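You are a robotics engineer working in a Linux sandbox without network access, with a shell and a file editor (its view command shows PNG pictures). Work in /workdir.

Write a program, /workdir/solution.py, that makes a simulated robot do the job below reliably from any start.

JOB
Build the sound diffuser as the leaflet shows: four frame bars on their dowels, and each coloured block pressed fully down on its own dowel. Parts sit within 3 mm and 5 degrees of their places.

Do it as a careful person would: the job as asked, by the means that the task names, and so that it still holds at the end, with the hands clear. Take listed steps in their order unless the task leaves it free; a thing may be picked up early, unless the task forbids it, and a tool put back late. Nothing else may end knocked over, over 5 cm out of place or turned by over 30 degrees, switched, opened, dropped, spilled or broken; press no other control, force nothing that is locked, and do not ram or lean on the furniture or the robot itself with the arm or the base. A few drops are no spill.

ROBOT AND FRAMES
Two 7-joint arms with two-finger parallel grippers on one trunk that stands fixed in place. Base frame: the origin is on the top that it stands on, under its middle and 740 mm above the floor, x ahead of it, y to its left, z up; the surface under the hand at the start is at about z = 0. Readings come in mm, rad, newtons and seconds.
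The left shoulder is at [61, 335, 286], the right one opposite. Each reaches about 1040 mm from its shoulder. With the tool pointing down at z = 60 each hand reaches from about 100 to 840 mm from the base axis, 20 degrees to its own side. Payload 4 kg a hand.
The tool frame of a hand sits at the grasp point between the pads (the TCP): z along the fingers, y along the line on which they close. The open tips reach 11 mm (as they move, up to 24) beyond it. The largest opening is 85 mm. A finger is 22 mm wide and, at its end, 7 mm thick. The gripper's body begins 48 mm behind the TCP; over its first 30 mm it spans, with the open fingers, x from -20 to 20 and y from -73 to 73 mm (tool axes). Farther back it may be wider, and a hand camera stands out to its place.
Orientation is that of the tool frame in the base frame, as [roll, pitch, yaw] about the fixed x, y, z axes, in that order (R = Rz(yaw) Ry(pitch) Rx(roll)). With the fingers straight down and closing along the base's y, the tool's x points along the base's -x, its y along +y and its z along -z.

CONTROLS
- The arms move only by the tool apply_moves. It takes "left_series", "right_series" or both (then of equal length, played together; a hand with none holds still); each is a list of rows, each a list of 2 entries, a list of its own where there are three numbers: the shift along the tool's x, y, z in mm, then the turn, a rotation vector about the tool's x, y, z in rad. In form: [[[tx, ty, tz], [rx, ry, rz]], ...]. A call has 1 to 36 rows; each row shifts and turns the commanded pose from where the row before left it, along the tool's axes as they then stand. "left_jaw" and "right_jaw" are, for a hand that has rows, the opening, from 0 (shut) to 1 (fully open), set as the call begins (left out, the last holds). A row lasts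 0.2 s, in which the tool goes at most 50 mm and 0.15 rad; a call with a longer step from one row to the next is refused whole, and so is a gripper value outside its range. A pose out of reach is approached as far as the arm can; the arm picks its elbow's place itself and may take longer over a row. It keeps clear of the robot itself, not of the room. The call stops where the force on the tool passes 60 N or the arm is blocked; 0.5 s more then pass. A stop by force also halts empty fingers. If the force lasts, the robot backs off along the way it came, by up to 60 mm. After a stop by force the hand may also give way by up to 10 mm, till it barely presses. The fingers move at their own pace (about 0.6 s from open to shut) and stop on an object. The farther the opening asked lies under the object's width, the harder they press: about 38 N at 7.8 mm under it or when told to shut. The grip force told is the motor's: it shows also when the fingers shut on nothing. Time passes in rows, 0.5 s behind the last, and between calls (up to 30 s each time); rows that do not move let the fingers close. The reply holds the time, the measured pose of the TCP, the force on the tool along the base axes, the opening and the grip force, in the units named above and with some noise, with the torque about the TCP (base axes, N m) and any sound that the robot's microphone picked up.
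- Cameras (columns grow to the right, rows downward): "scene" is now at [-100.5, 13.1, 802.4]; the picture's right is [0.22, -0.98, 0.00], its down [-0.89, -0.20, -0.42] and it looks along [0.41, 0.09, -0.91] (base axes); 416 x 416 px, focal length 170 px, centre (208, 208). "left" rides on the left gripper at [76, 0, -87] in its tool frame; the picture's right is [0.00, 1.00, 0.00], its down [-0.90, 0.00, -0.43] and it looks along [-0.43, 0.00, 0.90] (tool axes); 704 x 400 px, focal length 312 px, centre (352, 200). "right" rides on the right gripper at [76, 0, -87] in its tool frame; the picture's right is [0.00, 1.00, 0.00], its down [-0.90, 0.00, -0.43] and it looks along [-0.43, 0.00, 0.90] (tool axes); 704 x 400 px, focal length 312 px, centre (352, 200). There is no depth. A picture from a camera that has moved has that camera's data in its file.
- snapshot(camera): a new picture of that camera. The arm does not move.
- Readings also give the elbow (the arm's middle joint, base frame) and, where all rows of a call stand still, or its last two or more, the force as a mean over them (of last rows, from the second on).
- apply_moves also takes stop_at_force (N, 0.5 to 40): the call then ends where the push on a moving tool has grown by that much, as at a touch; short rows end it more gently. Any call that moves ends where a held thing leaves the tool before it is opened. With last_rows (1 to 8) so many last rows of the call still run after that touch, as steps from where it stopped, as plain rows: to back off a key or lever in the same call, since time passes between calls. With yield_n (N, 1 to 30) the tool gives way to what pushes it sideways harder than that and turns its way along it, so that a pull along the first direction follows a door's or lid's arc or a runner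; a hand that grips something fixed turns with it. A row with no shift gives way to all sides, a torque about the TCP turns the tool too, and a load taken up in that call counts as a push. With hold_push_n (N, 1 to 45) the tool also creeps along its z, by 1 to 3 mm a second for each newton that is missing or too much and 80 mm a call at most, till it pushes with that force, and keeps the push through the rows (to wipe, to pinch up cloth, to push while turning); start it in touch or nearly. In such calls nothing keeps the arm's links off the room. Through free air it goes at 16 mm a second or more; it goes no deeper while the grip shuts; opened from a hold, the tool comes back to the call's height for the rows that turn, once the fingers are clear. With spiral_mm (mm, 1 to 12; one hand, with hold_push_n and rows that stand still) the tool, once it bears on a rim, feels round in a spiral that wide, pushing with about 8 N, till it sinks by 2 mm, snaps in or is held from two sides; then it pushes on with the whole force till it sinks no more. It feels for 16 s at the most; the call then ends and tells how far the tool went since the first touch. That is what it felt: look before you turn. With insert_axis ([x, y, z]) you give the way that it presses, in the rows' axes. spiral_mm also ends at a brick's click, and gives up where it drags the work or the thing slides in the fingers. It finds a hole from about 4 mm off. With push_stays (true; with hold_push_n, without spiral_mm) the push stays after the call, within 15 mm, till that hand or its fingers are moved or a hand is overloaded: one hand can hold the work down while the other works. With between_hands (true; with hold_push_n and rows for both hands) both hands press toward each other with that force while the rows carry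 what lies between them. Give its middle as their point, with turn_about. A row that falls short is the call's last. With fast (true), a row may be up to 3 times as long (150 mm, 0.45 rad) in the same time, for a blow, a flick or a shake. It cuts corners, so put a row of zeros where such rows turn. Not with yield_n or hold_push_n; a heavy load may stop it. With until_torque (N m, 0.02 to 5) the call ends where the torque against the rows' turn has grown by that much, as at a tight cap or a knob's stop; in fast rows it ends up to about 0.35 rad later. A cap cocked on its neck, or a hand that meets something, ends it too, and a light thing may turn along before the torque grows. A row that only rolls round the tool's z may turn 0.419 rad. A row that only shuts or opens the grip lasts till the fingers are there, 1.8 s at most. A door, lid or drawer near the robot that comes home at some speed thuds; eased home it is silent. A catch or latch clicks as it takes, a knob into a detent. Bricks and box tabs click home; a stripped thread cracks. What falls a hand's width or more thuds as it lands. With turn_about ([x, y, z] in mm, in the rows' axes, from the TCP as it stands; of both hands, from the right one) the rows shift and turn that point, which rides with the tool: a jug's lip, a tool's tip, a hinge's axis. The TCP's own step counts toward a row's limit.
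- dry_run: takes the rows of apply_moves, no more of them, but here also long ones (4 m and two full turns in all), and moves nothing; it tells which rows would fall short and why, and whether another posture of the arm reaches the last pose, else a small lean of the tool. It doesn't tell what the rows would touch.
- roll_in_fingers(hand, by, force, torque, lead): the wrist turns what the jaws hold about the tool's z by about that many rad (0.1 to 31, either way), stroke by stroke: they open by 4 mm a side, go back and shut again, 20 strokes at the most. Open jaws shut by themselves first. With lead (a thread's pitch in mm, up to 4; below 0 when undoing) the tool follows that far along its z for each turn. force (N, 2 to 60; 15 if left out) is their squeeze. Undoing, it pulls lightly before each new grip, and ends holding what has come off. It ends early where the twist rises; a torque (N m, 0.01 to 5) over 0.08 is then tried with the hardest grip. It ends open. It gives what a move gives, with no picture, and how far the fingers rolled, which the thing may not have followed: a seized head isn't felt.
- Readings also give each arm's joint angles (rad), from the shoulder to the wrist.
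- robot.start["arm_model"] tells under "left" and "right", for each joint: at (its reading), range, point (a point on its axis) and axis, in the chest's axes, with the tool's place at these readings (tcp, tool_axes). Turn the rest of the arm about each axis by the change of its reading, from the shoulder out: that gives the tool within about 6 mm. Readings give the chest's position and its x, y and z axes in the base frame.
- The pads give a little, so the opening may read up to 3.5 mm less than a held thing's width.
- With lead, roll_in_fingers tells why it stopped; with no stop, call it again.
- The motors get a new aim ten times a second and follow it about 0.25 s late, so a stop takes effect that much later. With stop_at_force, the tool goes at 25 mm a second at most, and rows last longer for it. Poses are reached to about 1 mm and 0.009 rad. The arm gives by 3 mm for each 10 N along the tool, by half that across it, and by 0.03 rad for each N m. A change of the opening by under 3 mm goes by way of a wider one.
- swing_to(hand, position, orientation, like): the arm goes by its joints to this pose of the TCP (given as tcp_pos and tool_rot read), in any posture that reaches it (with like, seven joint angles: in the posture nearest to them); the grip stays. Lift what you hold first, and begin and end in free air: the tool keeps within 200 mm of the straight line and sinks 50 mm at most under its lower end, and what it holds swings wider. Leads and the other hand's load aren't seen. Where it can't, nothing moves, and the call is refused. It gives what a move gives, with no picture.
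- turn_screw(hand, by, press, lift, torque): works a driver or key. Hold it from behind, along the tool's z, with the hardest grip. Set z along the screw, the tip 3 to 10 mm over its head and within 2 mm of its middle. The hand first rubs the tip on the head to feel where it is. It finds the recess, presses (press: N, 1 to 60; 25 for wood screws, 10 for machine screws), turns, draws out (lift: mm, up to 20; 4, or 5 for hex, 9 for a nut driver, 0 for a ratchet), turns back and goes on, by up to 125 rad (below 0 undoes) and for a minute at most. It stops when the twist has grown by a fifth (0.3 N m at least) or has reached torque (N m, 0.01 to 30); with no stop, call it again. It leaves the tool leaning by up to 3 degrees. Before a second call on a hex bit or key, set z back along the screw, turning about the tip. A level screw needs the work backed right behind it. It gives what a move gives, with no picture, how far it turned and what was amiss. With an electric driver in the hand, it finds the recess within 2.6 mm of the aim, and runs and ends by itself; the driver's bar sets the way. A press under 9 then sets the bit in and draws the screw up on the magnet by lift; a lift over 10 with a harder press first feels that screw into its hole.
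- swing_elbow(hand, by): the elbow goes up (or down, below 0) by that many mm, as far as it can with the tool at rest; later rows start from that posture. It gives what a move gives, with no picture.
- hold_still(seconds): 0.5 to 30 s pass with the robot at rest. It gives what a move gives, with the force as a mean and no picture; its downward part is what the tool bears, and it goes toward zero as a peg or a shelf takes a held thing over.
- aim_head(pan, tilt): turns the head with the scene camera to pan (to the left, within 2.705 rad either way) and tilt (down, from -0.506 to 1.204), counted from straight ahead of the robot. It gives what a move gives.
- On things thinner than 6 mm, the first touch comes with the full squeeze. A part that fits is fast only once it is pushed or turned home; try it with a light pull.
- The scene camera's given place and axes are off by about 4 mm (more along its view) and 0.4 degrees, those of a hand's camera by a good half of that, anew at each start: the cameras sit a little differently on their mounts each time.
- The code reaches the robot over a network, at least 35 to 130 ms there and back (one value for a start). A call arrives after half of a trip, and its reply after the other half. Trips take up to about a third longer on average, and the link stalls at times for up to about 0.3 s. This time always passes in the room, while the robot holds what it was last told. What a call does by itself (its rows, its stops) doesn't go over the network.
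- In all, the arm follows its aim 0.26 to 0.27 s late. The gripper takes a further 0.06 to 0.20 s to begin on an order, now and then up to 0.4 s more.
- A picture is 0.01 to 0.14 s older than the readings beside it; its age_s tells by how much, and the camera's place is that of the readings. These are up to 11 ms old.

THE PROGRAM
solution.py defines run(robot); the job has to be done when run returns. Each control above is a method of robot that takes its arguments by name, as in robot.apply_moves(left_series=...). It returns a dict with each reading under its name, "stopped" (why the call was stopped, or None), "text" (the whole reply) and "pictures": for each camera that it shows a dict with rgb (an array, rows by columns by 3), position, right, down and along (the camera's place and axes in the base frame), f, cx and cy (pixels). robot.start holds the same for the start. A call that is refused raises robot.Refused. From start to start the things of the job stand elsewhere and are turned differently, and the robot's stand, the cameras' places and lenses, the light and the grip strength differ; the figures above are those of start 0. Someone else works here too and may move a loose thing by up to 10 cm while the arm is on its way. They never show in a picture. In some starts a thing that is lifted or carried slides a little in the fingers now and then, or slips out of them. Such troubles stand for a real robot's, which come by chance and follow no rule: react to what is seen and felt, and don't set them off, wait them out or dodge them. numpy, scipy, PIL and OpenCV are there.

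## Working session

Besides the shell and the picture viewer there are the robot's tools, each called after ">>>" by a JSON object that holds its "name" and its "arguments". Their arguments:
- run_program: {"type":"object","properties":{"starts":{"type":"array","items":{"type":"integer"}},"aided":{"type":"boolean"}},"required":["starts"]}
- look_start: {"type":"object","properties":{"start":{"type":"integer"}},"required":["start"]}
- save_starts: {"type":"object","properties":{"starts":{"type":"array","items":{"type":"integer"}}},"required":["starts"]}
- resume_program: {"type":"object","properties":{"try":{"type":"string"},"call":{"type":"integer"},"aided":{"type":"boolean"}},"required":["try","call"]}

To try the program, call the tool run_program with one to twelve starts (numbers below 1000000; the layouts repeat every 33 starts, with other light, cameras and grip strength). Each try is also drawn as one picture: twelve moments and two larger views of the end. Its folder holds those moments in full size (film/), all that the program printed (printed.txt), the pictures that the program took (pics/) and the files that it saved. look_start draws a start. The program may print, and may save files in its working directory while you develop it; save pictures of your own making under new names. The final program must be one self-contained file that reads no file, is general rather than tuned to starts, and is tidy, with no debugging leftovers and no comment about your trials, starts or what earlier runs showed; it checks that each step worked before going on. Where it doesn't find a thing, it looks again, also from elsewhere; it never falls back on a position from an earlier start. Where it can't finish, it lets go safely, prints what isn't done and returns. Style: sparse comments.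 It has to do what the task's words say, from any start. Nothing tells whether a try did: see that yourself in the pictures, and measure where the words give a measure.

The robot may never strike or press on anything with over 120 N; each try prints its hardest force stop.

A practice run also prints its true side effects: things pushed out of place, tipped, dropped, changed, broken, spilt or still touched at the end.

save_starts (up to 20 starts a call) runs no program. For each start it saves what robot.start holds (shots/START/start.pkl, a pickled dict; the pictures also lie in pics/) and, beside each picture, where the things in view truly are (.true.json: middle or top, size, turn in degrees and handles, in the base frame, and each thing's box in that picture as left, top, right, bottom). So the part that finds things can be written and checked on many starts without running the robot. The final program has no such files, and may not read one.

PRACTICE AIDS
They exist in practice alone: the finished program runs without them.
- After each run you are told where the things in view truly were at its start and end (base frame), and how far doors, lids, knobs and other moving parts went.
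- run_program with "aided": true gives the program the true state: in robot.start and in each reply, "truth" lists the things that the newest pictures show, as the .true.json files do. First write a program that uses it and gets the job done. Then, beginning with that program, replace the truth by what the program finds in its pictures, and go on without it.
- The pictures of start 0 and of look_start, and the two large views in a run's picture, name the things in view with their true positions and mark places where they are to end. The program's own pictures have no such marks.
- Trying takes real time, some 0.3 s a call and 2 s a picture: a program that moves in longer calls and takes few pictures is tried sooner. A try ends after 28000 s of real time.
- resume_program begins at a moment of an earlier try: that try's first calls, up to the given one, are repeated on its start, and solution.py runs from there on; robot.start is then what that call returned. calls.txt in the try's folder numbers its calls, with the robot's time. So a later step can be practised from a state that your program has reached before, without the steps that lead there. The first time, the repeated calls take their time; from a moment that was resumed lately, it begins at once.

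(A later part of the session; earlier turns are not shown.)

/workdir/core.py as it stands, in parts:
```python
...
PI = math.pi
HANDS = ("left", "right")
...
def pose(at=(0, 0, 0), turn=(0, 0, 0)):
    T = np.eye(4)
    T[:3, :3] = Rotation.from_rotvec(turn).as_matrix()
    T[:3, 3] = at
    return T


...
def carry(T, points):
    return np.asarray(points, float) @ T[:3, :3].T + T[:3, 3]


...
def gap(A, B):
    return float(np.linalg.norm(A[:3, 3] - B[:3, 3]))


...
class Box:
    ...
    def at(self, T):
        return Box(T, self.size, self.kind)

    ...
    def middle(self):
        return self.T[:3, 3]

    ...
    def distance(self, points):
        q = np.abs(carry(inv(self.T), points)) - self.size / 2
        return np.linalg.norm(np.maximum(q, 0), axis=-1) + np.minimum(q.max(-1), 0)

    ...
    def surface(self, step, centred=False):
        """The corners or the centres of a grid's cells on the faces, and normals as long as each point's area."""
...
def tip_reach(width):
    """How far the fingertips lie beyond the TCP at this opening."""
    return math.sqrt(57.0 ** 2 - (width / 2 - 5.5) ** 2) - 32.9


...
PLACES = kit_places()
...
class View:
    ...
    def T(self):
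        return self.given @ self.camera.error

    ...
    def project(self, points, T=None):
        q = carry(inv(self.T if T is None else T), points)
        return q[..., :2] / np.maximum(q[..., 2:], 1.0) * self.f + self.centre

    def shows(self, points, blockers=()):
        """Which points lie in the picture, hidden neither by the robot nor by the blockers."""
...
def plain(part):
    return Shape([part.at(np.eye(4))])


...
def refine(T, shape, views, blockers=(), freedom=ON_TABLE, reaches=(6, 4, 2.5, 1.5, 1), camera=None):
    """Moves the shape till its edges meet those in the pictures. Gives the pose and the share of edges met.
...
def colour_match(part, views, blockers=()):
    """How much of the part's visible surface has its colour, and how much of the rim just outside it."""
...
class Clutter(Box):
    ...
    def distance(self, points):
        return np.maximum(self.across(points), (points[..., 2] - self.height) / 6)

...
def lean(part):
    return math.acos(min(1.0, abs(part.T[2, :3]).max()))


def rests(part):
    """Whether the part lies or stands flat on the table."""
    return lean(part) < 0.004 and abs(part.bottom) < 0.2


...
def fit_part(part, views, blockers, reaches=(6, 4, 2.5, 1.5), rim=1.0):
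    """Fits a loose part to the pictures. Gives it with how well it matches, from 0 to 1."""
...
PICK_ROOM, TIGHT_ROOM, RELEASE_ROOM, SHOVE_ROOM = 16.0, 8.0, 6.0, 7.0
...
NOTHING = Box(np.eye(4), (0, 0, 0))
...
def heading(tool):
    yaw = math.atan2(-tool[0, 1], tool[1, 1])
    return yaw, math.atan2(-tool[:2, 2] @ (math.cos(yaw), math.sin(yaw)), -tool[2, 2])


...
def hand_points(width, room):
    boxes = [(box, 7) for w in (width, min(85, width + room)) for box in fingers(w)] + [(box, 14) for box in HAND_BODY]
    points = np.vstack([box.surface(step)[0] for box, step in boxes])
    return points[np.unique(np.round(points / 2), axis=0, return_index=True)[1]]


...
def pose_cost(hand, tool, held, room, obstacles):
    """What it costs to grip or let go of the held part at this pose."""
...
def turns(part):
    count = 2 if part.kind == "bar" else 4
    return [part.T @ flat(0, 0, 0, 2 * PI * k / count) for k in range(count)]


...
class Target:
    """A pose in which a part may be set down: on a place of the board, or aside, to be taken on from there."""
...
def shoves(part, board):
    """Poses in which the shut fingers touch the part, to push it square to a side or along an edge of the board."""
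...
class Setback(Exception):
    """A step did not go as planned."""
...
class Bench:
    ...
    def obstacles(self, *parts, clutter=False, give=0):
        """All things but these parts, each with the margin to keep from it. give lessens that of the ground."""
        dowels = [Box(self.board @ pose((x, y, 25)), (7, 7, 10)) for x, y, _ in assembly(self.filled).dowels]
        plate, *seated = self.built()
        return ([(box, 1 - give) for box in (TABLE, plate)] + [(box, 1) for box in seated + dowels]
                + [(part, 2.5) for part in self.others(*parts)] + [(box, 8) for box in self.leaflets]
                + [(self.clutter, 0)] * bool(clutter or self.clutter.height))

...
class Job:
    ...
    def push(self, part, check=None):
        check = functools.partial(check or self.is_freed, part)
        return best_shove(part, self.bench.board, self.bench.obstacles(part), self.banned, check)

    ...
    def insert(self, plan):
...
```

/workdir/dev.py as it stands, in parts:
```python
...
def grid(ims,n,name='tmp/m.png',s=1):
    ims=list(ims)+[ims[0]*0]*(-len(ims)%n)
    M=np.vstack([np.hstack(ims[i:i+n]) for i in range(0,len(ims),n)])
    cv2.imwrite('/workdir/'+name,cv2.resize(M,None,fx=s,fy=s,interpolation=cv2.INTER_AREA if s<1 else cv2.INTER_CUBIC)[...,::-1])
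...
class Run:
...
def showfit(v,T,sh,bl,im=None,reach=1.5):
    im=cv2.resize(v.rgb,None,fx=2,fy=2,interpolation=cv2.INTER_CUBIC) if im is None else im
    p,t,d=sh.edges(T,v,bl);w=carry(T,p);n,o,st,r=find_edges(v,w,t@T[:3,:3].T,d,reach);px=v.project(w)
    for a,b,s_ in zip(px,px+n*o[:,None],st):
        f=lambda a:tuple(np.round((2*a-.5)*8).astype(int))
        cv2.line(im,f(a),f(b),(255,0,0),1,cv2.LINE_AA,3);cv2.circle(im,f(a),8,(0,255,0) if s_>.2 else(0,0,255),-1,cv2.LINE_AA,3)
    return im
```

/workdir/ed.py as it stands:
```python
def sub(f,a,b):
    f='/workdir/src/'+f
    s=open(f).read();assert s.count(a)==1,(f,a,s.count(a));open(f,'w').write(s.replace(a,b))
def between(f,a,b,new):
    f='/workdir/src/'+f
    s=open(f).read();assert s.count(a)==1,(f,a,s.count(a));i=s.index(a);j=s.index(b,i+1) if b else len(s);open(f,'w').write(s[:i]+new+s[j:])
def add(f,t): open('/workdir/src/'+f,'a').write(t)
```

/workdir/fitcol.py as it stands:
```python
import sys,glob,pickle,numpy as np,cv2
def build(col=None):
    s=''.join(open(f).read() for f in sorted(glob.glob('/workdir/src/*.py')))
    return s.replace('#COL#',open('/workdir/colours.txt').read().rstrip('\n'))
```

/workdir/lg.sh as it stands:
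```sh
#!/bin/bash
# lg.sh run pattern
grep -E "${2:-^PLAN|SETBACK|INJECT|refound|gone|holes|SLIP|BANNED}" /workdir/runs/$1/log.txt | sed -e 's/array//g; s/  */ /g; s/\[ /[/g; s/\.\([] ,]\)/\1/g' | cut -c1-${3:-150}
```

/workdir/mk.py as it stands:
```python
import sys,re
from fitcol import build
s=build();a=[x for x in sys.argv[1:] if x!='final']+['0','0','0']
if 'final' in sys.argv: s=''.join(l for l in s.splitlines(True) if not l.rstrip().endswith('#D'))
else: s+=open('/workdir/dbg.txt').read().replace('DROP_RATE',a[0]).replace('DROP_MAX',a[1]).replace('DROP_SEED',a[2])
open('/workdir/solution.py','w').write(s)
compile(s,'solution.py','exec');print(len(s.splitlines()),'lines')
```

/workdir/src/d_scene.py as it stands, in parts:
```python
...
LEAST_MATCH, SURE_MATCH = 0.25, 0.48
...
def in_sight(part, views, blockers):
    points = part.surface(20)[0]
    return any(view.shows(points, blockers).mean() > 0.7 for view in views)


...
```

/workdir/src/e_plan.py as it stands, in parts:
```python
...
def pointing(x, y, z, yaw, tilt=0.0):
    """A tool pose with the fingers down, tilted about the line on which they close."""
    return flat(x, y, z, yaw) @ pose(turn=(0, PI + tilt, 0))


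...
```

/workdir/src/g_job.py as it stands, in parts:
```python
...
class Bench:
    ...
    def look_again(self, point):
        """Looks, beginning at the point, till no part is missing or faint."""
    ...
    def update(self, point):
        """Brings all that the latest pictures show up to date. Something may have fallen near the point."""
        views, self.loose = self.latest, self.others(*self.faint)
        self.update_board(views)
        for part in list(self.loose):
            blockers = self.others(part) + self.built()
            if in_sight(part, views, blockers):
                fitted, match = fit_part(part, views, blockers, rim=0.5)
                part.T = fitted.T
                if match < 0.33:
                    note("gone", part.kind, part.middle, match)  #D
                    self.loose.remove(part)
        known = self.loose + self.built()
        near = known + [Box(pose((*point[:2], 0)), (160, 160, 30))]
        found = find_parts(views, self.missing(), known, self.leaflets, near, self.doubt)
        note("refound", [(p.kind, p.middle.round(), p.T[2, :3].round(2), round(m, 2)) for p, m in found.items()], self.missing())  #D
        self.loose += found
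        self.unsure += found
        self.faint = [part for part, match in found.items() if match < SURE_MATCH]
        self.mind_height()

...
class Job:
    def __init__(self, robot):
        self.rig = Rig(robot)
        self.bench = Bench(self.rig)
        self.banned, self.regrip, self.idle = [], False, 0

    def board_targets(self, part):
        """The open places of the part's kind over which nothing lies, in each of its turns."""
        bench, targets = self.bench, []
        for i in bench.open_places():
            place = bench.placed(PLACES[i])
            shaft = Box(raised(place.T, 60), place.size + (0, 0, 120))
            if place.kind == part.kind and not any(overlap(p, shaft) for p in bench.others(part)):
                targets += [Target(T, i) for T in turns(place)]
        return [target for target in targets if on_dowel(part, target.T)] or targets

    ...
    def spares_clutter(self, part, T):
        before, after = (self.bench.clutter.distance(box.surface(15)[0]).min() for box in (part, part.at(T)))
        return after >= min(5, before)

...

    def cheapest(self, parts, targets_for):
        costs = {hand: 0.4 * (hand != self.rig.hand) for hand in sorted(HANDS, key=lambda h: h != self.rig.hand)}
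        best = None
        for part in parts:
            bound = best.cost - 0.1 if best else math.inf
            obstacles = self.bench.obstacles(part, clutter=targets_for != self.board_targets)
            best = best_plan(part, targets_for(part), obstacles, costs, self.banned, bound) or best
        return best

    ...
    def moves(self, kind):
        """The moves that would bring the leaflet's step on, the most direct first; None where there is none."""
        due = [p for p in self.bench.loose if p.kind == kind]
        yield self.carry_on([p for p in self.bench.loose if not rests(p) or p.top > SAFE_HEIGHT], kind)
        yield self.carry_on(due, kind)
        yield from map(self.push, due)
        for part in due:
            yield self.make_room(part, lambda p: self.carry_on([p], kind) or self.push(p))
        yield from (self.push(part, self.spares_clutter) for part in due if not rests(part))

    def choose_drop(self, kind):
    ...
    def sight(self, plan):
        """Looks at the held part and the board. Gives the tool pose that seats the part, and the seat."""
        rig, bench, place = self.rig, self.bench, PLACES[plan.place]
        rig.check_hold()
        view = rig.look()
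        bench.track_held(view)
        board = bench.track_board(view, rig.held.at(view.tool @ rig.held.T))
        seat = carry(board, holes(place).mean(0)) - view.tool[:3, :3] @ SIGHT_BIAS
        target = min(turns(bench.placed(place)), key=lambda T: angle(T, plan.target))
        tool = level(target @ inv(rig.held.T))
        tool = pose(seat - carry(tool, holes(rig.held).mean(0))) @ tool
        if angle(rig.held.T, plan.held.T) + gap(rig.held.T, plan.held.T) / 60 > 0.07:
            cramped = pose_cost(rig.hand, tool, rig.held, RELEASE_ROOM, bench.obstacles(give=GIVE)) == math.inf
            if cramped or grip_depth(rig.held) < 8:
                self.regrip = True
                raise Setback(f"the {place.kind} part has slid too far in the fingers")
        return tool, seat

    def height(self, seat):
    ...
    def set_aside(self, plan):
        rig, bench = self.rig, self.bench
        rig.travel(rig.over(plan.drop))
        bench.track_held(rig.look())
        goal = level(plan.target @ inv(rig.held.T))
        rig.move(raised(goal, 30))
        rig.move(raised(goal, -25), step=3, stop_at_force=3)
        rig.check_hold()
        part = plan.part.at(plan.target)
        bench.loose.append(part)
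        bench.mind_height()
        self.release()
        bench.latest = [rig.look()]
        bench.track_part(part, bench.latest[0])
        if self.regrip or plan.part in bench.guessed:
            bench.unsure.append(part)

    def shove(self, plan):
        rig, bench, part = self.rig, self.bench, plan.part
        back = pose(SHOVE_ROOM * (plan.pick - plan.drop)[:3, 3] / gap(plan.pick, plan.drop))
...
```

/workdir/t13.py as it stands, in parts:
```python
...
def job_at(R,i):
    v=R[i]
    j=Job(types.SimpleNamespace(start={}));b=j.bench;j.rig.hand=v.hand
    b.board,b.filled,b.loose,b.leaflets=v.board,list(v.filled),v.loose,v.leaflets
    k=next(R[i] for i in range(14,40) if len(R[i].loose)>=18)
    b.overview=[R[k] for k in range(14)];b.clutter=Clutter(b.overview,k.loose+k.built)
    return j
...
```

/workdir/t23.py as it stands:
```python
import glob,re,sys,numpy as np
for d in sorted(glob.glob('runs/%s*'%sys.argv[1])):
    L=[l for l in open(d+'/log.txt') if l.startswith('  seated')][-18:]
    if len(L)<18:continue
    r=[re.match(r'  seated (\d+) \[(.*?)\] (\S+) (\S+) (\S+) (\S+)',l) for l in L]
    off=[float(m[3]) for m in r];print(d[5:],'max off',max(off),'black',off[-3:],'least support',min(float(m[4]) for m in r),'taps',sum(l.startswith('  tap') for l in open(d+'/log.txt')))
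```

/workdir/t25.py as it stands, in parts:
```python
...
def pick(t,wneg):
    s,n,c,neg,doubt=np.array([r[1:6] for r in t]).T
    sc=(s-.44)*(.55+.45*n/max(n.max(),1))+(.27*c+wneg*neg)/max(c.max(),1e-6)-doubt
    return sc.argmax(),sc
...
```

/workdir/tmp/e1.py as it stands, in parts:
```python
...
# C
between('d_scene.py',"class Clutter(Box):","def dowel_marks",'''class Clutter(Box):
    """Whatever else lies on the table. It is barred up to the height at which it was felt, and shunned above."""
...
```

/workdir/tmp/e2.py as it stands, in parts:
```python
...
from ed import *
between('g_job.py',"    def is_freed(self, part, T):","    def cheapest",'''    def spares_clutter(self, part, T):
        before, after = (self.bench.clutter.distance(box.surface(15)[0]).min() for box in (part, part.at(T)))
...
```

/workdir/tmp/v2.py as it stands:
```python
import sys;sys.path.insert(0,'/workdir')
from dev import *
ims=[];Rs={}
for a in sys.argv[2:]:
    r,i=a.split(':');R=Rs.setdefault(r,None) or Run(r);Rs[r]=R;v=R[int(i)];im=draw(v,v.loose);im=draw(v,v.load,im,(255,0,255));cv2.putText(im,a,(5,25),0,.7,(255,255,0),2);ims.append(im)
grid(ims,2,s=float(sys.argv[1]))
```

```bash
cd /workdir && cp tmp/m.png tmp/cl.png; python tmp/v2.py 0.7 027_start17:1 027_start17:2 027_start17:4 027_start17:5;  grep -E "^      mv" runs/027_start17/log.txt | head -9 | cut -c1-220; cat > tmp/t41.py <<'EOF'
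import sys;sys.path.insert(0,'/workdir')
from t13 import *
R=Run('026_start17');j=job_at(R,117);b=j.bench
b.loose=Run('027_start17')[5].loose
p=b.loose[0];print(p.middle,p.bottom,p.T[:3,:3],rests(p),lean(p))
print(b.clutter.distance(p.surface(15)[0]).min())
for dy in (30,60,90): print(b.clutter.distance(p.at(pose((0,-dy,0))@p.T).surface(15)[0]).min())
obs=b.obstacles(p)
for own,tool,way in shoves(p,b.board):
    r=[]
    for hand in HANDS:
        r.append(pose_cost(hand,pose(-SHOVE_ROOM*way)@tool,NOTHING,0,obs))
    d=p.distance(carry(tool,hand_points(0,0))).min()
    if min(r)<99 and way[0]<0.6: print(round(own,1),tool[:3,3].round(),np.round(heading(tool),2),way.round(2),np.round(r,1),round(d,1))
EOF
python tmp/t41.py
```

```text
      mv 1030.4 l [514.5  17.1 185.1] e [-1.5  0.2 -0.3] [1. 1. 2.] F [-0.8, -0.8, 0.7] w 0.0 q3 -0.46  
      mv 1031.4 l [513.   23.  207.9] e [-1.1  1.6  0.1] [ 2. -2.  2.] F [0.5, -0.9, -0.4] w 0.0 q3 -0.47  
      mv 1036.0 l [513.   23.  107.9] e [0.8 2.2 0.7] [ 2. -2.  2.] F [-0.1, 0.4, -0.1] w 0.0 q3 -0.37  
      mv 1038.0 l [515.3 -12.9 108.6] e [ 0.2  2.2 -1. ] [ 2. -2.  2.] F [0.3, 1.1, 1.0] w 0.0 q3 -0.37  
      mv 1038.8 l [515.1  -5.9 108.6] e [0.1 2.1 0.2] [ 0. -2.  1.] F [-0.1, -1.1, 0.3] w 0.0 q3 -0.37  
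      mv 1040.2 l [515.1  -5.9 185.1] e [-1.4  1.3 -0.1] [ 0. -2.  1.] F [0.5, 0.0, -0.3] w 0.0 q3 -0.45  
      mv 1045.0 l [460.  -64.9 290. ] e [-0.9  1.2 -1.1] [-0. -3. -4.] F [-0.1, -0.3, -0.1] w 85.2 q3 -1.18  
      mv 1049.4 l [460.  -64.9 290. ] e [-0.5  0.8 -0.9] [ 4. -1. -1.] F [0.2, 0.1, -0.7] w 85.2 q3 -0.83  
      mv 1053.7 l [460.  -64.9 290. ] e [-1.2  0.2  0. ] [-2. -3.  1.] F [-0.8, 0.3, 0.0] w 85.2 q3 -0.46  
[524.28 -45.75  57.95] 0.4688094937298999 [[-0.81 -0.18 -0.55]
 [-0.01  0.96 -0.3 ]
 [ 0.58 -0.23 -0.78]] False 0.6798847280356912
3.6423420630004686
3.6423420630004686
3.6423420630004686
5.424445636689877
```

View /workdir/tmp/m.png

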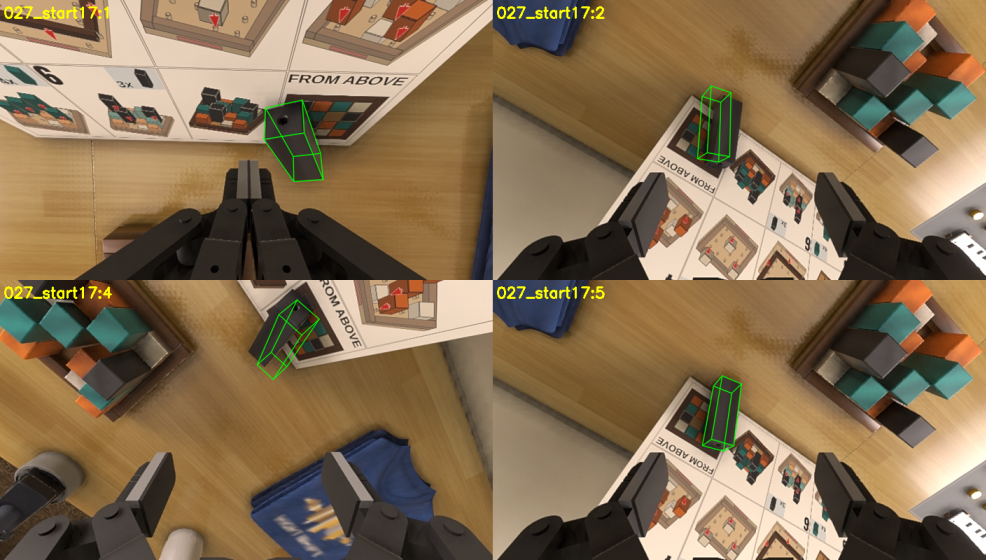

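```bash
cd /workdir && cat > tmp/e3.py <<'EOF'
import sys; sys.path.insert(0,'/workdir')
from ed import *
between('e_plan.py',"def shoves(part, board):","def best_shove",'''def shoves(part, board):
    """Poses in which the shut fingers touch the part, to push it square to a side or along an edge of the board."""
    points, corners = part.surface(4)[0], part.corners()
    for (own, frame), axis, sign in itertools.product(((0, part.T), (2, board)), range(3), (1, -1)):
        way = sign * frame[:3, axis] * (1, 1, 0)
        if np.linalg.norm(way) < 0.6:
            continue
        way /= np.linalg.norm(way)
        across, rear = np.cross(way, (0, 0, 1)), corners[np.argsort(corners @ way)[:4]]
        spots = [(abs(offset) / 16, part.middle + offset * across, rear[:, 2].min()) for offset in (0, 8, -8)]
        if not rests(part):
            spots.append((2, corners[np.argsort(corners[:, 2])[:3]].mean(0), part.bottom))
        for side, tilt, (extra, spot, foot) in itertools.product((1, -1), (0, 0.35, -0.35), spots):
            tip = spot + way * (min((points - spot)[abs((points - spot) @ across) < 14] @ way) - 14)
            tool = pointing(*tip[:2], foot + 7, math.atan2(way[1], way[0]) + side * PI / 2, tilt)
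            yield own + extra, tool @ pose((0, 0, -tip_reach(0))), way


''')
EOF
python tmp/e3.py; cat >> tmp/t41.py <<'EOF'
pl=j.push(p,j.spares_clutter);print(pl and (pl.cost,pl.hand,pl.pick[:3,3],pl.target[:3,3]))
b.loose=R[117].loose;p=b.loose[0]
pl=j.push(p,j.spares_clutter);print(pl and (pl.cost,pl.hand,pl.pick[:3,3],pl.target[:3,3]))
EOF
python tmp/t41.py
```

```text
[524.28 -45.75  57.95] 0.4688094937298999 [[-0.81 -0.18 -0.55]
 [-0.01  0.96 -0.3 ]
 [ 0.58 -0.23 -0.78]] False 0.6798847280356912
3.6423420630004686
3.6423420630004686
3.6423420630004686
5.424445636689877
2 [490. -18.  31.] [ 0.19 -0.  ] [ 0.19 -0.98  0.  ] [0.6 2.9] -10.9
2 [482. -19.  30.] [ 0.19 -0.35] [ 0.19 -0.98  0.  ] [1.4 3.1] 2.5
2 [482. -19.  30.] [-2.95  0.35] [ 0.19 -0.98  0.  ] [1.4 3.1] 2.5
4 [488. -14.  30.] [ 0.03 -0.35] [ 0.03 -1.    0.  ] [1.6 2. ] 1.6
4 [488. -14.  30.] [-3.11  0.35] [ 0.03 -1.    0.  ] [1.6 2. ] 1.6
4 [490. -94.  30.] [-3.11  0.35] [-0.03  1.   -0.  ] [1.4 4. ] 0.7
4 [490. -94.  30.] [ 0.03 -0.35] [-0.03  1.   -0.  ] [1.4 4. ] 0.7
(np.float64(5.67865593930279), 'left', array([490.37, -93.57,  29.86]), array([523.47, -15.76,  57.95]))
(2.545, 'left', array([514.47,  17.07, 108.57]), array([524.91, -67.19,  56.99]))
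```

```bash
cd /workdir && cat > tmp/e4.py <<'EOF'
import sys; sys.path.insert(0,'/workdir')
from ed import *
sub('g_job.py','''    def cheapest(self''','''    def may_topple(self, part, T):
        return not rests(part) and gap(part.T, T) > 80 and self.spares_clutter(part, T)

    def cheapest(self''')
sub('g_job.py',"        yield from (self.push(part, self.spares_clutter) for part in due if not rests(part))\n","        yield from (self.push(part, self.may_topple) for part in due)\n")
EOF
python tmp/e4.py; sed -i 's/j.spares_clutter/j.may_topple/' tmp/t41.py; python tmp/t41.py | tail -2; python mkres.py 026_start17 117
```

```text
(np.float64(6.4831131100606925), 'left', array([488.23, -14.13,  29.86]), array([ 526.7 , -135.72,   57.95]))
(np.float64(6.710929061605091), 'left', array([490.39, -92.32,  29.53]), array([521.68,  52.76,  56.99]))
1950 lines
```

>>> {"name": "resume_program", "arguments": {"try": "026_start17", "call": 576}}

```text
start 17: the program ran to its end; ended at 1312 s after 106 calls; force stops 0; side effects: none; picture: runs/028_start17/film.png
truly, at the start (base frame, mm): diffuser back board middle [309.0, 99.0, 15.0], turned -88.0 degrees; frame bar middle [330.0, 375.0, 9.0], turned -172.0 degrees; frame bar middle [266.0, -145.0, 9.0], turned 179.0 degrees; frame bar middle [398.0, 461.0, 9.0], turned -1.0 degrees; frame bar middle [228.0, -205.0, 9.0], turned 179.0 degrees; white block middle [455.0, 203.0, 18.0], turned -27.0 degrees; white block middle [175.0, -55.0, 18.0], turned 55.0 degrees; orange block middle [477.0, 23.0, 30.0], turned -149.0 degrees; orange block middle [456.0, 383.0, 30.0], turned -18.0 degrees; orange block middle [157.0, 155.0, 30.0], turned 14.0 degrees; orange block middle [112.0,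 242.0, 30.0], turned 9.0 degrees; teal block middle [252.0, -94.0, 43.0], turned 151.0 degrees; teal block middle [297.0, 258.0, 43.0], turned 142.0 degrees; teal block middle [318.0, -45.0, 43.0], turned 44.0 degrees; teal block middle [221.0, 269.0, 43.0], turned -74.0 degrees; black block middle [101.0, -70.0, 55.0], turned -83.0 degrees
truly, at the end (base frame, mm): diffuser back board middle [309.0, 99.0, 15.0], turned -88.0 degrees; frame bar middle [321.0, 14.0, 29.0], turned -178.0 degrees; frame bar middle [298.0, 183.0, 29.0], turned 2.0 degrees; frame bar middle [225.0, 88.0, 29.0], turned -88.0 degrees; frame bar middle [394.0, 111.0, 29.0], turned 92.0 degrees; white block middle [254.0, 78.0, 38.0], turned 92.0 degrees; white block middle [367.0, 44.0, 38.0], turned -178.0 degrees; orange block middle [365.0, 119.0, 50.0], turned 92.0 degrees; orange block middle [291.0, 80.0, 50.0], turned -179.0 degrees; orange block middle [252.0, 153.0, 50.0], turned -88.0 degrees; orange block middle [255.0, 41.0, 50.0], turned 1.0 degrees; teal block middle [289.0, 155.0, 63.0], turned -178.0 degrees; teal block middle [328.0, 118.0, 63.0], turned 2.0 degrees; teal block middle [366.0, 82.0, 63.0], turned 1.0 degrees; teal block middle [292.0, 42.0, 63.0], turned -178.0 degrees; black block middle [364.0, 157.0, 75.0], turned -178.0 degrees
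black is not where it was; All parts are fitted.
```

```bash
cd /workdir && ./lg.sh 028_start17 "^PLAN|SETBACK|refound|holes|  part|press"; grep -n snapshot runs/026_start21/calls.txt | sed -n '51p'; python mkres.py 026_start21 50
```

```text
PLAN black(push) left [524 -37 57] None [522 53 57] 6.7 (-3.11, 0.35) (-3.11, 0.35) [42.47 -54.19 -13.72] 0 
 part [-0.45 -0.06 -1.62] 0.91 0.84
refound [('black', ([519, 29, 54]), ([0.63, -0 , 0.78]), np.float64(0.84))] {'black': 1}
 holes black [0.78 -0.78] [0.04 0.76] [0 1.71]
PLAN black(push) right [519 29 54] None [506 -120 54] 6.7 (3.06, 0.35) (3.06, 0.35) [44.08 32.02 -10.31] 0 
 part [0.41 -0.34 0.02] 0.17 0.78
refound [('black', ([506, -26, 18]), ([-1, 0, 0]), np.float64(0.73))] {'black': 1}
 holes black [0 -0] [0.04 0.04] [0 0]
 holes black [0 -0] [0.04 0.32] [0 0.54]
PLAN black(push) left [506 -26 18] None [509 -116 18] 4.1 (-3.11, 0.35) (-3.11, 0.35) [11.29 69 16.24] 0 
 part [1.06 -1 0 ] 1.07 0.78
refound [] {}
PLAN black right [508 -115 18] None [355 -103 55] 7.2 (-1.49, 0.45) (1.57, -1.12) [33.6 0 31.93] 16.0 
 part [0.5 -0.07 0 ] 0.03 0.92
 part [0.46 0.02 0 ] 0.28 0.95
 part [-0.23 4.82 0 ] 2.41 0.02
SETBACK the black part is not where it was
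refound [] {}
PLAN black right [355 -102 55] 17 [290 117 75] 2.9 (-3.14, 0.0) (0.03, -0.0) [0 0 56.71] 16.0 
 part [-1.53 -0.23 0 ] 0.04 0.64
 part [0.44 -0.1 0 ] 0.15 0.86
 press 0.04 snap [-1.8, 0.5, 5.3] [-0.08, 0.0, 0.01]
 press 0.04 snap [-0.7, -0.3, 9.2] [-0.11, 0.08, -0.03]
175:175 379.8 s snapshot
1950 lines
```

>>> {"name": "resume_program", "arguments": {"try": "026_start21", "call": 175}}

```text
start 21: the program ran to its end; ended at 3566 s after 1385 calls; force stops 0; side effects: none; picture: runs/029_start21/film.png
truly, at the start (base frame, mm): diffuser back board middle [272.0, 135.0, 15.0], turned -88.0 degrees; frame bar middle [270.0, 412.0, 9.0], turned -180.0 degrees; frame bar middle [118.0, -67.0, 9.0], turned 95.0 degrees; frame bar middle [182.0, 489.0, 9.0], turned 162.0 degrees; frame bar middle [269.0, -198.0, 9.0], turned 177.0 degrees; white block middle [333.0, 360.0, 18.0], turned 173.0 degrees; white block middle [223.0, -2.0, 18.0], turned -17.0 degrees; white block middle [99.0, 202.0, 18.0], turned 9.0 degrees; orange block middle [307.0, -121.0, 30.0], turned 41.0 degrees; orange block middle [391.0, 334.0, 30.0], turned -74.0 degrees; orange block middle [435.0, 260.0, 30.0], turned 95.0 degrees; orange block middle [228.0, 359.0, 30.0], turned -66.0 degrees; teal block middle [393.0, -156.0, 43.0], turned -65.0 degrees; teal block middle [177.0, 287.0, 43.0], turned -35.0 degrees; teal block middle [409.0, 123.0, 43.0], turned -15.0 degrees; teal block middle [424.0, 428.0, 43.0], turned 155.0 degrees
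truly, at the end (base frame, mm): diffuser back board middle [273.0, 134.0, 15.0], turned -89.0 degrees; frame bar middle [263.0, 218.0, 29.0], turned -179.0 degrees; frame bar middle [189.0, 123.0, 29.0], turned -89.0 degrees; frame bar middle [140.0, -110.0, 9.0], turned 45.0 degrees; frame bar middle [271.0, -246.0, 9.0], turned 180.0 degrees; white block middle [333.0, 360.0, 18.0], turned 173.0 degrees; white block middle [223.0, -2.0, 18.0], turned -17.0 degrees; white block middle [99.0, 202.0, 18.0], turned 9.0 degrees; orange block middle [307.0, -121.0, 30.0], turned 41.0 degrees; orange block middle [391.0, 334.0, 30.0], turned -74.0 degrees; orange block middle [435.0, 260.0, 30.0], turned 95.0 degrees; orange block middle [228.0, 359.0, 30.0], turned -66.0 degrees; teal block middle [393.0, -156.0, 43.0], turned -65.0 degrees; teal block middle [177.0, 287.0, 43.0], turned -35.0 degrees; teal block middle [409.0, 123.0, 43.0], turned -15.0 degrees; teal block middle [424.0, 428.0, 43.0], turned 155.0 degrees
fingers met something on way down; fingers met something on way down; bar did not go onto its dowel; bar did not go onto its dowel; bar did not go onto its dowel; bar did not go onto its dowel; bar did not go onto its dowel; bar did not go onto its dowel; bar did not go onto its dowel; bar did not go onto its dowel; bar slipped out; bar did not go onto its dowel; bar did not go onto its dowel; bar did not go onto its dowel; bar did not go onto its dowel; bar did not go onto its dowel; bar did not go onto its dowel; bar did not go onto its dowel; bar did not go onto its dowel; bar did not go onto its dowel; bar did not go onto its dowel; bar did not go onto its dowel; Traceback (most recent call last):
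  File "solution.py", line 1878, in run
    stage()
    ~~~~~^^
  File "solution.py", line 1863, in build
    raise trouble or Setback("no headway was made")
<run_path>.Setback: no headway was made
Stopped: no headway was made
Not fitted: bar, bar, bar, white, white, white, orange, orange, orange, orange, teal, teal, teal, teal, black, black, black
```

```bash
cd /workdir && ./lg.sh 029_start21 "^PLAN|SETBACK|refound|holes|gone|pic " 130 | tr '\n' '|' | sed 's/| pic /,/g' | tr '|' '\n' | head -50; ./lg.sh 026_start21 "^PLAN|SETBACK|refound|holes|gone" 130 | head -22
```

```text
 pic 0
PLAN bar left [271 -246 9] 1 [261 219 29] 2.8 (-0.01, -0.3) (-3.12, -0.3) [0.66 0 21.79] 16.0 ,1,2
SETBACK the fingers met something on the way down,3,4,5
refound [('bar', ([271, 243, 9]), ([0, 0, 1]), np.float64(0.94))] {'bar': 1}
 holes bar [1 0 0 -1] [0.04 0.04 0.04 0.01] [0 0 0 0.34],6
 holes bar [1 0 0 -1] [0.04 0.01 0.04 0.01] [0 0.52 0 1.07],7
 holes bar [1 0 0 -1] [0.04 0.02 0.01 0.01] [0 0.53 0.52 2.33]
PLAN bar left [184 490 9] 3 [285 51 29] 5.2 (2.83, -0.45) (-3.12, -0.45) [-10.73 -0 28.52] 16.0 ,8,9
SETBACK the fingers met something on the way down,10,11,12
gone bar [182.2 490.47 9 ] 0.0
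refound [('bar', ([266, 448, 9]), ([0, 0, 1]), np.float64(0.74))] {'bar': 1}
 holes bar [1 0 0 -1] [0.04 0.04 0.01 0 ] [0 0 0.42 2.74],13
 holes bar [1 0 0 -1] [0.04 0.04 0.01 0 ] [0 0 1.21 4.48],14
 holes bar [1 0 0 -1] [0.04 0.01 0.01 0 ] [0 0.75 1.21 5.72]
PLAN bar left [267 447 9] 1 [260 222 29] 2.8 (2.84, -0.3) (-3.11, -0.3) [0.66 0 21.79] 16.0 ,15,16,17,18,19
SETBACK the bar part did not go onto its dowel,20,21,22
refound [] {}
PLAN bar left [319 197 266] None [145 -112 9] 3.0 (-1.93, -0.0) (0.79, -0.3) [0.49 0.12 23.38] 0 ,23,24
 holes bar [1 0 0 -1] [0.04 0.04 0.04 0 ] [0 0 0 2.92],25
 holes bar [1 0 0 -1] [0.04 0.04 0.01 0 ] [0 0 1.06 4.44],26
 holes bar [1 0 0 -1] [0.04 0.01 0.01 0 ] [0 0.77 1.06 6.53]
PLAN bar left [146 -111 9] 1 [261 220 29] 2.8 (0.79, -0.3) (-3.11, -0.3) [0.66 -0 21.79] 16.0 ,27,28,29,30,31
SETBACK the bar part did not go onto its dowel,32,33,34
refound [] {}
PLAN bar left [318 196 266] None [142 -109 9] 3.0 (-1.92, 0.0) (0.79, -0.3) [0.4 0.11 22.9 ] 0 ,35,36
 holes bar [1 0 0 -1] [0.04 0.04 0.04 0 ] [0 0 0 2.94],37
 holes bar [1 0 0 -1] [0.04 0.04 0.02 0 ] [0 0 1.05 4.45],38
 holes bar [1 0 0 -1] [0.04 0.02 0.02 0 ] [0 0.77 1.05 6.55]
PLAN bar left [143 -110 9] 1 [261 219 29] 2.8 (0.79, -0.3) (-3.11, -0.3) [0.66 0 21.79] 16.0 ,39,40,41,42,43
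SETBACK the bar part did not go onto its dowel,44,45,46
refound [] {}
PLAN bar left [318 196 266] None [142 -109 9] 2.9 (-1.92, -0.0) (0.79, -0.29) [-0.77 0.18 24.45] 0 ,47,48
 holes bar [1 0 0 -1] [0.04 0.04 0.04 0 ] [0 0 0 2.89],49
 holes bar [1 0 0 -1] [0.04 0.04 0.01 0 ] [0 0 1.06 4.4 ],50
 holes bar [1 0 0 -1] [0.04 0.01 0.01 0 ] [0 0.77 1.06 6.49]
PLAN bar left [143 -109 9] 1 [262 220 29] 2.8 (0.79, -0.3) (-3.12, -0.3) [0.66 0 21.79] 16.0 ,51,52,53,54,55
SETBACK the bar part did not go onto its dowel,56,57,58
refound [] {}
PLAN bar left [318 197 268] None [142 -109 9] 3.0 (-1.93, 0.0) (0.79, -0.3) [0.37 0.15 22.63] 0 ,59,60
 holes bar [1 0 0 -1] [0.04 0.04 0.04 0 ] [0 0 0 2.94],61
 holes bar [1 0 0 -1] [0.04 0.04 0.01 0 ] [0 0 1.05 4.46],62
 holes bar [1 0 0 -1] [0.04 0.01 0.01 0 ] [0 0.77 1.05 6.52]
PLAN bar left [142 -108 9] 1 [262 219 29] 2.8 (0.79, -0.3) (-3.12, -0.3) [0.66 0 21.79] 16.0 ,63,64,65,66,67
SETBACK the bar part did not go onto its dowel,68,69,70
refound [] {}
PLAN bar left [319 196 267] None [142 -109 9] 3.0 (-1.93, -0.0) (0.78, -0.3) [-0.57 0.2 22.7 ] 0 ,71,72
 holes bar [1 0 0 -1] [0.04 0.04 0.04 0 ] [0 0 0 2.93],73
 holes bar [1 0 0 -1] [0.04 0.04 0.01 0 ] [0 0 1.05 4.45],74
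 holes bar [1 0 0 -1] [0.04 0.02 0.01 0 ] [0 0.78 1.05 6.5 ]
PLAN bar left [142 -107 9] 1 [262 219 29] 2.8 (0.78, -0.3) (-3.12, -0.3) [0.66 0 21.79] 16.0 ,75,76,77,78,79
refound [('white', ([332, 360, 18]), ([0, 0, 1]), np.float64(0.53))] {'white': 1}
 holes white [1 0 0 0 0 -1] [0.04 0.04 0.04 0.04 0.04 0.01] [0 0 0 0 0 0.43]
 holes white [1 0 0 0 0 -1] [0.04 0.01 0.04 0.04 0.01 0 ] [0 0.42 0 0 0.43 1.23]
 holes white [1 0 0 0 0 -1] [0.04 0.01 0.01 0.04 0.01 0 ] [0 0.42 0.4 0 0.87 2.02]
 holes white [1 0 0 0 0 -1] [0.04 0.01 0.01 0.01 0.01 0 ] [0 0.78 0.39 0.47 0.88 2.01]
 holes white [1 0 0 0 0 -1] [0.04 0.01 0.01 0.01 0.01 0 ] [0 0.79 0.4 0.64 0.88 2.84]
PLAN bar left [118 -67 9] 1 [260 219 29] 2.8 (1.66, -0.3) (-3.11, -0.3) [0.66 0 21.79] 16.0 
SETBACK the bar part slipped out
refound [('bar', ([296, 21, 33]), ([0.22, -0.98, -0.04]), np.float64(0.73))] {'bar': 1}
 holes bar [-0.04 0.98 -0.98 0.04] [0.01 0.04 0.01 0.04] [0.66 0 1.74 0 ]
 holes bar [-0.06 0.98 -0.98 0.06] [0.01 0.04 0 0.01] [0.82 0 3.71 1.23]
PLAN bar right [296 21 33] 1 [262 220 29] 2.1 (-1.22, -0.09) (-3.12, -0.3) [0.66 0 21.79] 16.0 
SETBACK the bar part slipped out
refound [('bar', ([283, 169, 39]), ([0.01, -0.05, -1 ]), np.float64(0.89))] {'bar': 1}
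 holes bar [-1 0.05 -0.05 1 ] [0 0.04 0.04 0.04] [4.34 0 0 0 ]
 holes bar [-1 0.03 -0.03 1 ] [0 0.04 0.01 0.04] [5.03 0 1.27 0 ]
 holes bar [-1 0.03 -0.03 1 ] [0 0.01 0.01 0.04] [7.72 1.16 1.26 0 ]
PLAN bar right [284 169 39] 2 [188 124 29] 2.0 (0.52, -0.15) (-1.54, -0.15) [-12.52 0 22.61] 16.0 
PLAN bar left [269 -198 9] 1 [260 220 29] 3.2 (-0.06, -0.3) (-3.11, -0.3) [0.66 0 21.79] 16.0 
SETBACK the bar part slipped out
refound [('bar', ([271, -246, 9]), ([0, 0, 1]), np.float64(0.82))] {'bar': 1}
 holes bar [1 0 0 -1] [0.04 0.04 0.04 0 ] [0 0 0 3.79]
```

```bash
cd /workdir && python tmp/v2.py 0.7 029_start21:3 029_start21:6 029_start21:20 029_start21:21 029_start21:22 029_start21:17; cat > tmp/t42.py <<'EOF'
import sys;sys.path.insert(0,'/workdir')
from t13 import *
R=Run('029_start21')
for ids in ((3,4,5),(10,11,12),(20,21,22),(32,33,34)):
    V=[R[i] for i in ids];v=R[ids[-1]+1]
    for p in v.loose:
        if p.kind=='bar' and abs(p.middle[1]-243)<20:
            bl=[q for q in v.loose if q is not p]+v.built
            pts=p.surface(20)[0]
            f,m=fit_part(p,V,bl,rim=0.5)
            print(ids,p.middle,[round(w.shows(pts,bl).mean(),2) for w in V],f.middle,round(m,2),colour_match(f,V,bl),refine(p.T,plain(p),V,bl)[1:])
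EOF
python tmp/t42.py
```

```text
(3, 4, 5) [270.66 242.72   9.  ] [np.float64(0.14), np.float64(0.18), np.float64(0.0)] [270.7 242.7   9. ] 0.94 (0.9934667348861694, 0.0034613723400980234) (0.9523809523809523, 21)
(10, 11, 12) [270.66 243.99   9.  ] [np.float64(0.0), np.float64(0.14), np.float64(0.3)] [270.85 242.65   9.  ] 0.0 (0.027831528335809708, 0.3021101653575897) (0.5656771977310595, 23)
(20, 21, 22) [270.66 243.99   9.  ] [np.float64(0.78), np.float64(0.82), np.float64(1.0)] [272.16 244.28   9.  ] 0.08 (0.5091326236724854, 0.41123807430267334) (0.2516045687876084, 227)
(32, 33, 34) [270.66 243.99   9.  ] [np.float64(0.81), np.float64(0.84), np.float64(1.0)] [271.59 244.2    9.  ] 0.09 (0.49683865904808044, 0.4180864691734314) (0.3036930366204335, 234)
```

View /workdir/tmp/m.png

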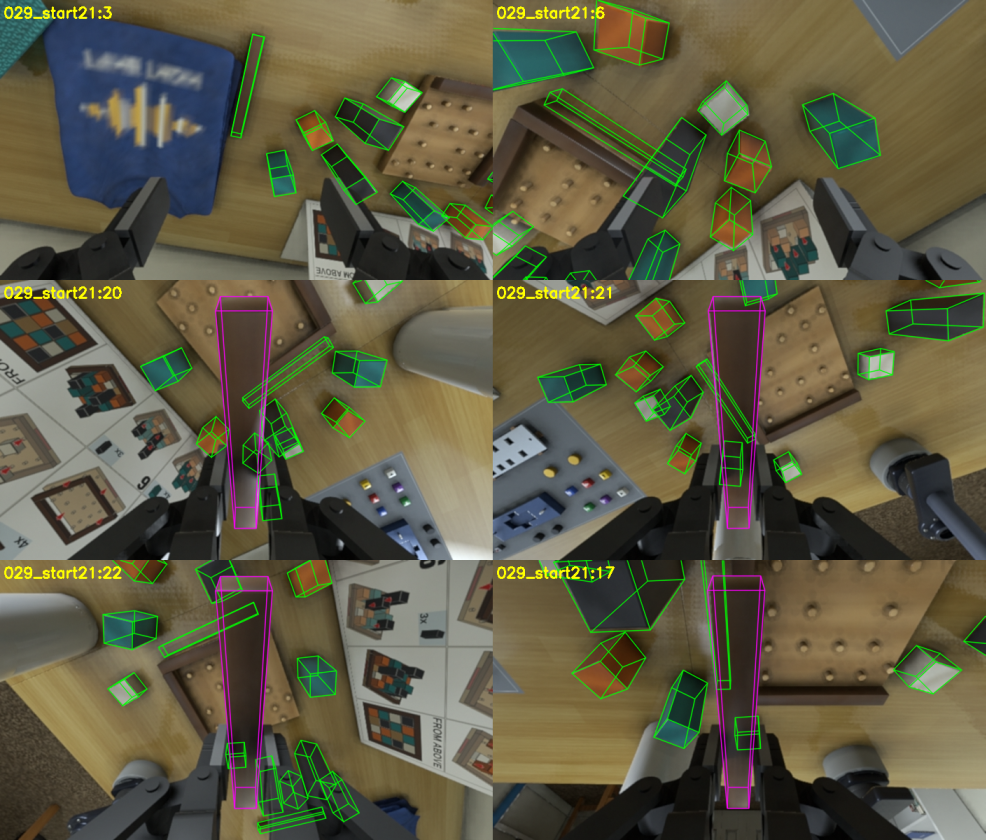

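```bash
cd /workdir && cat > tmp/e5.py <<'EOF'
import sys; sys.path.insert(0,'/workdir')
from ed import *
sub('d_scene.py','''    return any(view.shows(points, blockers).mean() > 0.7 for view in views)
''','''    return np.any([view.shows(points, blockers) for view in views], 0).mean() > 0.7
''')
sub('g_job.py','''        self.faint = [part for part, match in found.items() if match < SURE_MATCH]
''','''        self.faint = [part for part, match in found.items() if match < SURE_MATCH or not in_sight(part, views, known)]
''')
sub('g_job.py','''        self.banned, self.regrip, self.idle = [], False, 0
''','''        self.banned, self.missed, self.regrip, self.idle = [], [], False, 0
''')
sub('g_job.py',"                targets += [Target(T, i) for T in turns(place)]\n","                targets += [Target(T, i, 1.5 * self.missed.count(i)) for T in turns(place)]\n")
sub('g_job.py','''        self.regrip = True
        raise Setback(f"the {place.kind} part did not go onto its dowel")
''','''        self.regrip = True
        self.missed.append(plan.place)
        raise Setback(f"the {place.kind} part did not go onto its dowel")
''')
sub('g_job.py','''        if self.regrip or plan.part in bench.guessed:
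            bench.unsure.append(part)
''','''        if self.regrip or plan.part in bench.guessed:
            bench.unsure.append(part)
        if self.regrip:
            bench.look_again(bench.board[:3, 3])
''')
EOF
python tmp/e5.py;  python mkres.py 026_start21 50; grep -n "latest" src/g_job.py
```

```text
1953 lines
16:        self.overview, self.latest = [], []
112:        self.latest = []
114:            self.latest += views
120:        """Brings all that the latest pictures show up to date. Something may have fallen near the point."""
121:        views, self.loose = self.latest, self.others(*self.faint)
212:            marks, seen = np.transpose([hole_mark(side, self.latest, blockers) for side in options])
221:            self.latest.append(rig.look_from(tool))
222:            part.T = fit_part(part, self.latest, blockers, (2, 1.5))[0].T
230:        view, best = copy.copy(self.latest[-1]), (0.2, None, None)
235:            if reach_slack(hand, tool) > 0 and all(gap(view.given, old.given) > 20 for old in self.latest):
557:        bench.latest = [rig.look()]
558:        bench.track_part(part, bench.latest[0])
```

>>> {"name": "resume_program", "arguments": {"try": "026_start21", "call": 175}}

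```text
start 21: the program ran to its end; ended at 1420 s after 579 calls; force stops 0; side effects: none; picture: runs/030_start21/film.png
truly, at the start (base frame, mm): diffuser back board middle [272.0, 135.0, 15.0], turned -88.0 degrees; frame bar middle [270.0, 412.0, 9.0], turned -180.0 degrees; frame bar middle [118.0, -67.0, 9.0], turned 95.0 degrees; frame bar middle [182.0, 489.0, 9.0], turned 162.0 degrees; frame bar middle [269.0, -198.0, 9.0], turned 177.0 degrees; white block middle [333.0, 360.0, 18.0], turned 173.0 degrees; white block middle [223.0, -2.0, 18.0], turned -17.0 degrees; white block middle [99.0, 202.0, 18.0], turned 9.0 degrees; orange block middle [307.0, -121.0, 30.0], turned 41.0 degrees; orange block middle [391.0, 334.0, 30.0], turned -74.0 degrees; orange block middle [435.0, 260.0, 30.0], turned 95.0 degrees; orange block middle [228.0, 359.0, 30.0], turned -66.0 degrees; teal block middle [393.0, -156.0, 43.0], turned -65.0 degrees; teal block middle [177.0, 287.0, 43.0], turned -35.0 degrees; teal block middle [409.0, 123.0, 43.0], turned -15.0 degrees; teal block middle [424.0, 428.0, 43.0], turned 155.0 degrees
truly, at the end (base frame, mm): diffuser back board middle [272.0, 134.0, 15.0], turned -88.0 degrees; frame bar middle [260.0, 219.0, 29.0], turned -178.0 degrees; frame bar middle [188.0, 123.0, 29.0], turned -88.0 degrees; frame bar middle [356.0, 147.0, 29.0], turned 92.0 degrees; frame bar middle [283.0, 51.0, 29.0], turned 2.0 degrees; white block middle [330.0, 80.0, 38.0], turned 92.0 degrees; white block middle [289.0, 191.0, 38.0], turned 2.0 degrees; white block middle [217.0, 114.0, 38.0], turned -178.0 degrees; orange block middle [214.0, 189.0, 50.0], turned 1.0 degrees; orange block middle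 [328.0, 155.0, 50.0], turned -178.0 degrees; orange block middle [254.0, 115.0, 50.0], turned 92.0 degrees; orange block middle [218.0, 76.0, 50.0], turned -88.0 degrees; teal block middle [252.0, 190.0, 63.0], turned -178.0 degrees; teal block middle [255.0, 78.0, 63.0], turned -178.0 degrees; teal block middle [329.0, 118.0, 63.0], turned -88.0 degrees; teal block middle [290.0, 154.0, 63.0], turned -178.0 degrees
fingers met something on way down; bar slipped out; bar is not where it was; fingers did not close on white; All parts are fitted.
```

```bash
cd /workdir && ./lg.sh 030_start21 "^PLAN (bar|white)|SETBACK|refound|gone|felt" 130 | head -40; python t23.py 030
```

```text
PLAN bar left [271 -246 9] 1 [261 219 29] 2.8 (-0.01, -0.3) (-3.12, -0.3) [0.66 0 21.79] 16.0 
SETBACK the fingers met something on the way down
refound [('bar', ([271, 242, 9]), ([0, 0, 1]), np.float64(0.9))] {'bar': 1}
refound [('bar', ([262, 218, 28]), ([0.01, -0.09, 1 ]), np.float64(0.9))] {'bar': 1}
refound [('bar', ([262, 218, 27]), ([-0 , -0.11, 0.99]), np.float64(0.83))] {'bar': 1}
refound [('bar', ([262, 218, 28]), ([-0 , -0.08, 1 ]), np.float64(0.78))] {'bar': 1}
refound [('bar', ([262, 218, 28]), ([-0 , -0.12, 0.99]), np.float64(0.79))] {'bar': 1}
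PLAN bar right [262 218 28] 1 [261 220 29] 4.7 (0.02, 0.31) (0.03, 0.3) [-0.66 0 21.79] 16.0 
 felt right 0.01 [0.0, -0.8, 1.1] (2.58, -0.3)
 felt right 0.08 [-0.6, -2.2, 6.8] (2.58, -0.0)
PLAN bar left [184 489 9] 3 [284 50 29] 5.6 (2.82, -0.45) (-3.11, -0.45) [-10.73 0 28.52] 16.0 
SETBACK the bar part slipped out
refound [('bar', ([215, 507, 9]), ([0, 0, 1]), np.float64(0.67))] {'bar': 1}
PLAN bar left [270 -246 9] 3 [283 53 29] 6.1 (-0.0, 0.0) (-3.12, -0.0) [-65 0 19.49] 16.0 
 felt left 0.59 [-0.7, 2.1, 6.6] (-3.12, -0.0)
 felt left 0.59 [-0.6, 0.7, 1.5] (-3.12, -0.0)
PLAN bar left [215 507 9] None [142 -184 84] 15.7 (2.73, -0.8) (3.14, 0.77) [-14.17 0 49.38] 8.0 
SETBACK the bar part is not where it was
refound [] {}
PLAN bar left [144 -184 84] None [145 -181 9] 13.6 (-3.09, -1.15) (3.14, 0.42) [67.09 0 52.72] 16.0 
PLAN bar left [148 -183 9] 0 [357 145 29] 4.4 (-0.0, 0.15) (1.6, 0.15) [25.37 0 24.55] 16.0 
 felt left -0.17 [0.1, 0.0, 2.3] (1.6, -0.3)
 felt left -0.28 [-0.5, 0.0, 0.1] (0.81, -0.0)
PLAN white right [224 -1 18] 5 [290 191 38] 2.0 (-1.86, -0.15) (-1.55, -0.15) [1.05 0 20.33] 16.0 
PLAN white right [100 202 18] 6 [217 112 38] 2.1 (0.15, 0.3) (-3.11, 0.3) [-2.07 0 21.3 ] 16.0 
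PLAN white left [333 360 18] 4 [330 80 38] 10.9 (-1.68, -0.6) (-3.11, -0.6) [6.21 0 30.09] 16.0 
SETBACK the fingers did not close on the white part
gone white [332.54 359.94 17.5 ] 0.0
refound [('white', ([372, 446, 18]), ([0, -0, 1]), np.float64(0.76))] {'white': 1}
PLAN white left [371 446 18] 4 [330 80 37] 5.7 (2.99, 0.0) (1.6, -0.0) [0 0 27.21] 16.0 
030_start21 max off 3.46 black [0.43, 0.49, 3.46] least support 0.85 taps 1
```

```bash
cd /workdir && for r in 030_start21 026_start21; do grep -E "^  seated 1[5-7]" runs/$r/log.txt | tail -3; grep -E "^  press|^PLAN" runs/$r/log.txt | tail -4 | cut -c1-120; done; grep -c "pic " runs/030_start21/log.txt
```

```text
  seated 15 [ 0.17 -0.31 -0.19] 0.43 0.92 0.8 144
  seated 16 [ 0.3  -0.02  0.15] 0.49 0.92 0.92 192
  seated 17 [ 0.34 -1.07  1.96] 3.46 0.85 0.85 196
  press 0.33 snap [-1.4, -1.9, 9.1] [-0.16, 0.08, -0.02]
PLAN black left [326. 294.  55.] 17 [252. 152.  75.] 3.3 (-1.52, 0.0) (-3.11, -0.0) [ 0.    0.   56.71] 16.0 
  press -0.64 snap [-6.5, -0.9, 6.5] [0.02, 0.06, -0.06]
  press -0.63 snap [-8.5, 0.1, 18.4] [0.02, 0.15, 0.07]
  seated 15 [-0.18 -0.29 -0.22] 0.64 0.92 0.77 143
  seated 16 [ 0.18  0.02 -0.07] 0.33 0.96 0.91 188
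  seated 17 [ 0.71 -1.05  1.91] 3.72 0.86 0.86 195
PLAN black left [ 306. -147.   18.] None [331. -67.  18.] 0.5 (1.5, 0.0) (-3.14, -0.0) [ 0.    0.   11.71] 16.0 
PLAN black left [331. -67.  18.] None [ 370. -127.   55.] 7.6 (-0.01, 0.45) (0.0, -1.12) [-1.52 -0.   14.96] 16.0 
PLAN black left [ 370. -127.   55.] 17 [252. 154.  75.] 2.9 (1.58, 0.0) (1.6, -0.0) [ 0.    0.   56.71] 16.0 
  press -1.67 snap [-1.9, 4.7, 5.3] [0.19, -0.12, 0.0]
123
```

```bash
cd /workdir && cat > tmp/t43.py <<'EOF'
import sys;sys.path.insert(0,'/workdir')
from dev import *
R=Run('030_start21');ims=[]
for i in range(R.n-3,R.n):
    v=R[i];pl=PLACES[17].at(v.board@PLACES[17].T);im=showfit(v,pl.T,plain(pl),[b for b in v.built if gap(b.T,pl.T)>1],reach=2)
    c=(2*v.project(pl.middle+(0,0,30))).astype(int);c=np.clip(c,170,(1408-170,800-170));ims.append(im[c[1]-170:c[1]+170,c[0]-170:c[0]+170])
grid(ims,3)
EOF
python tmp/t43.py
```

```text
(no output)
```

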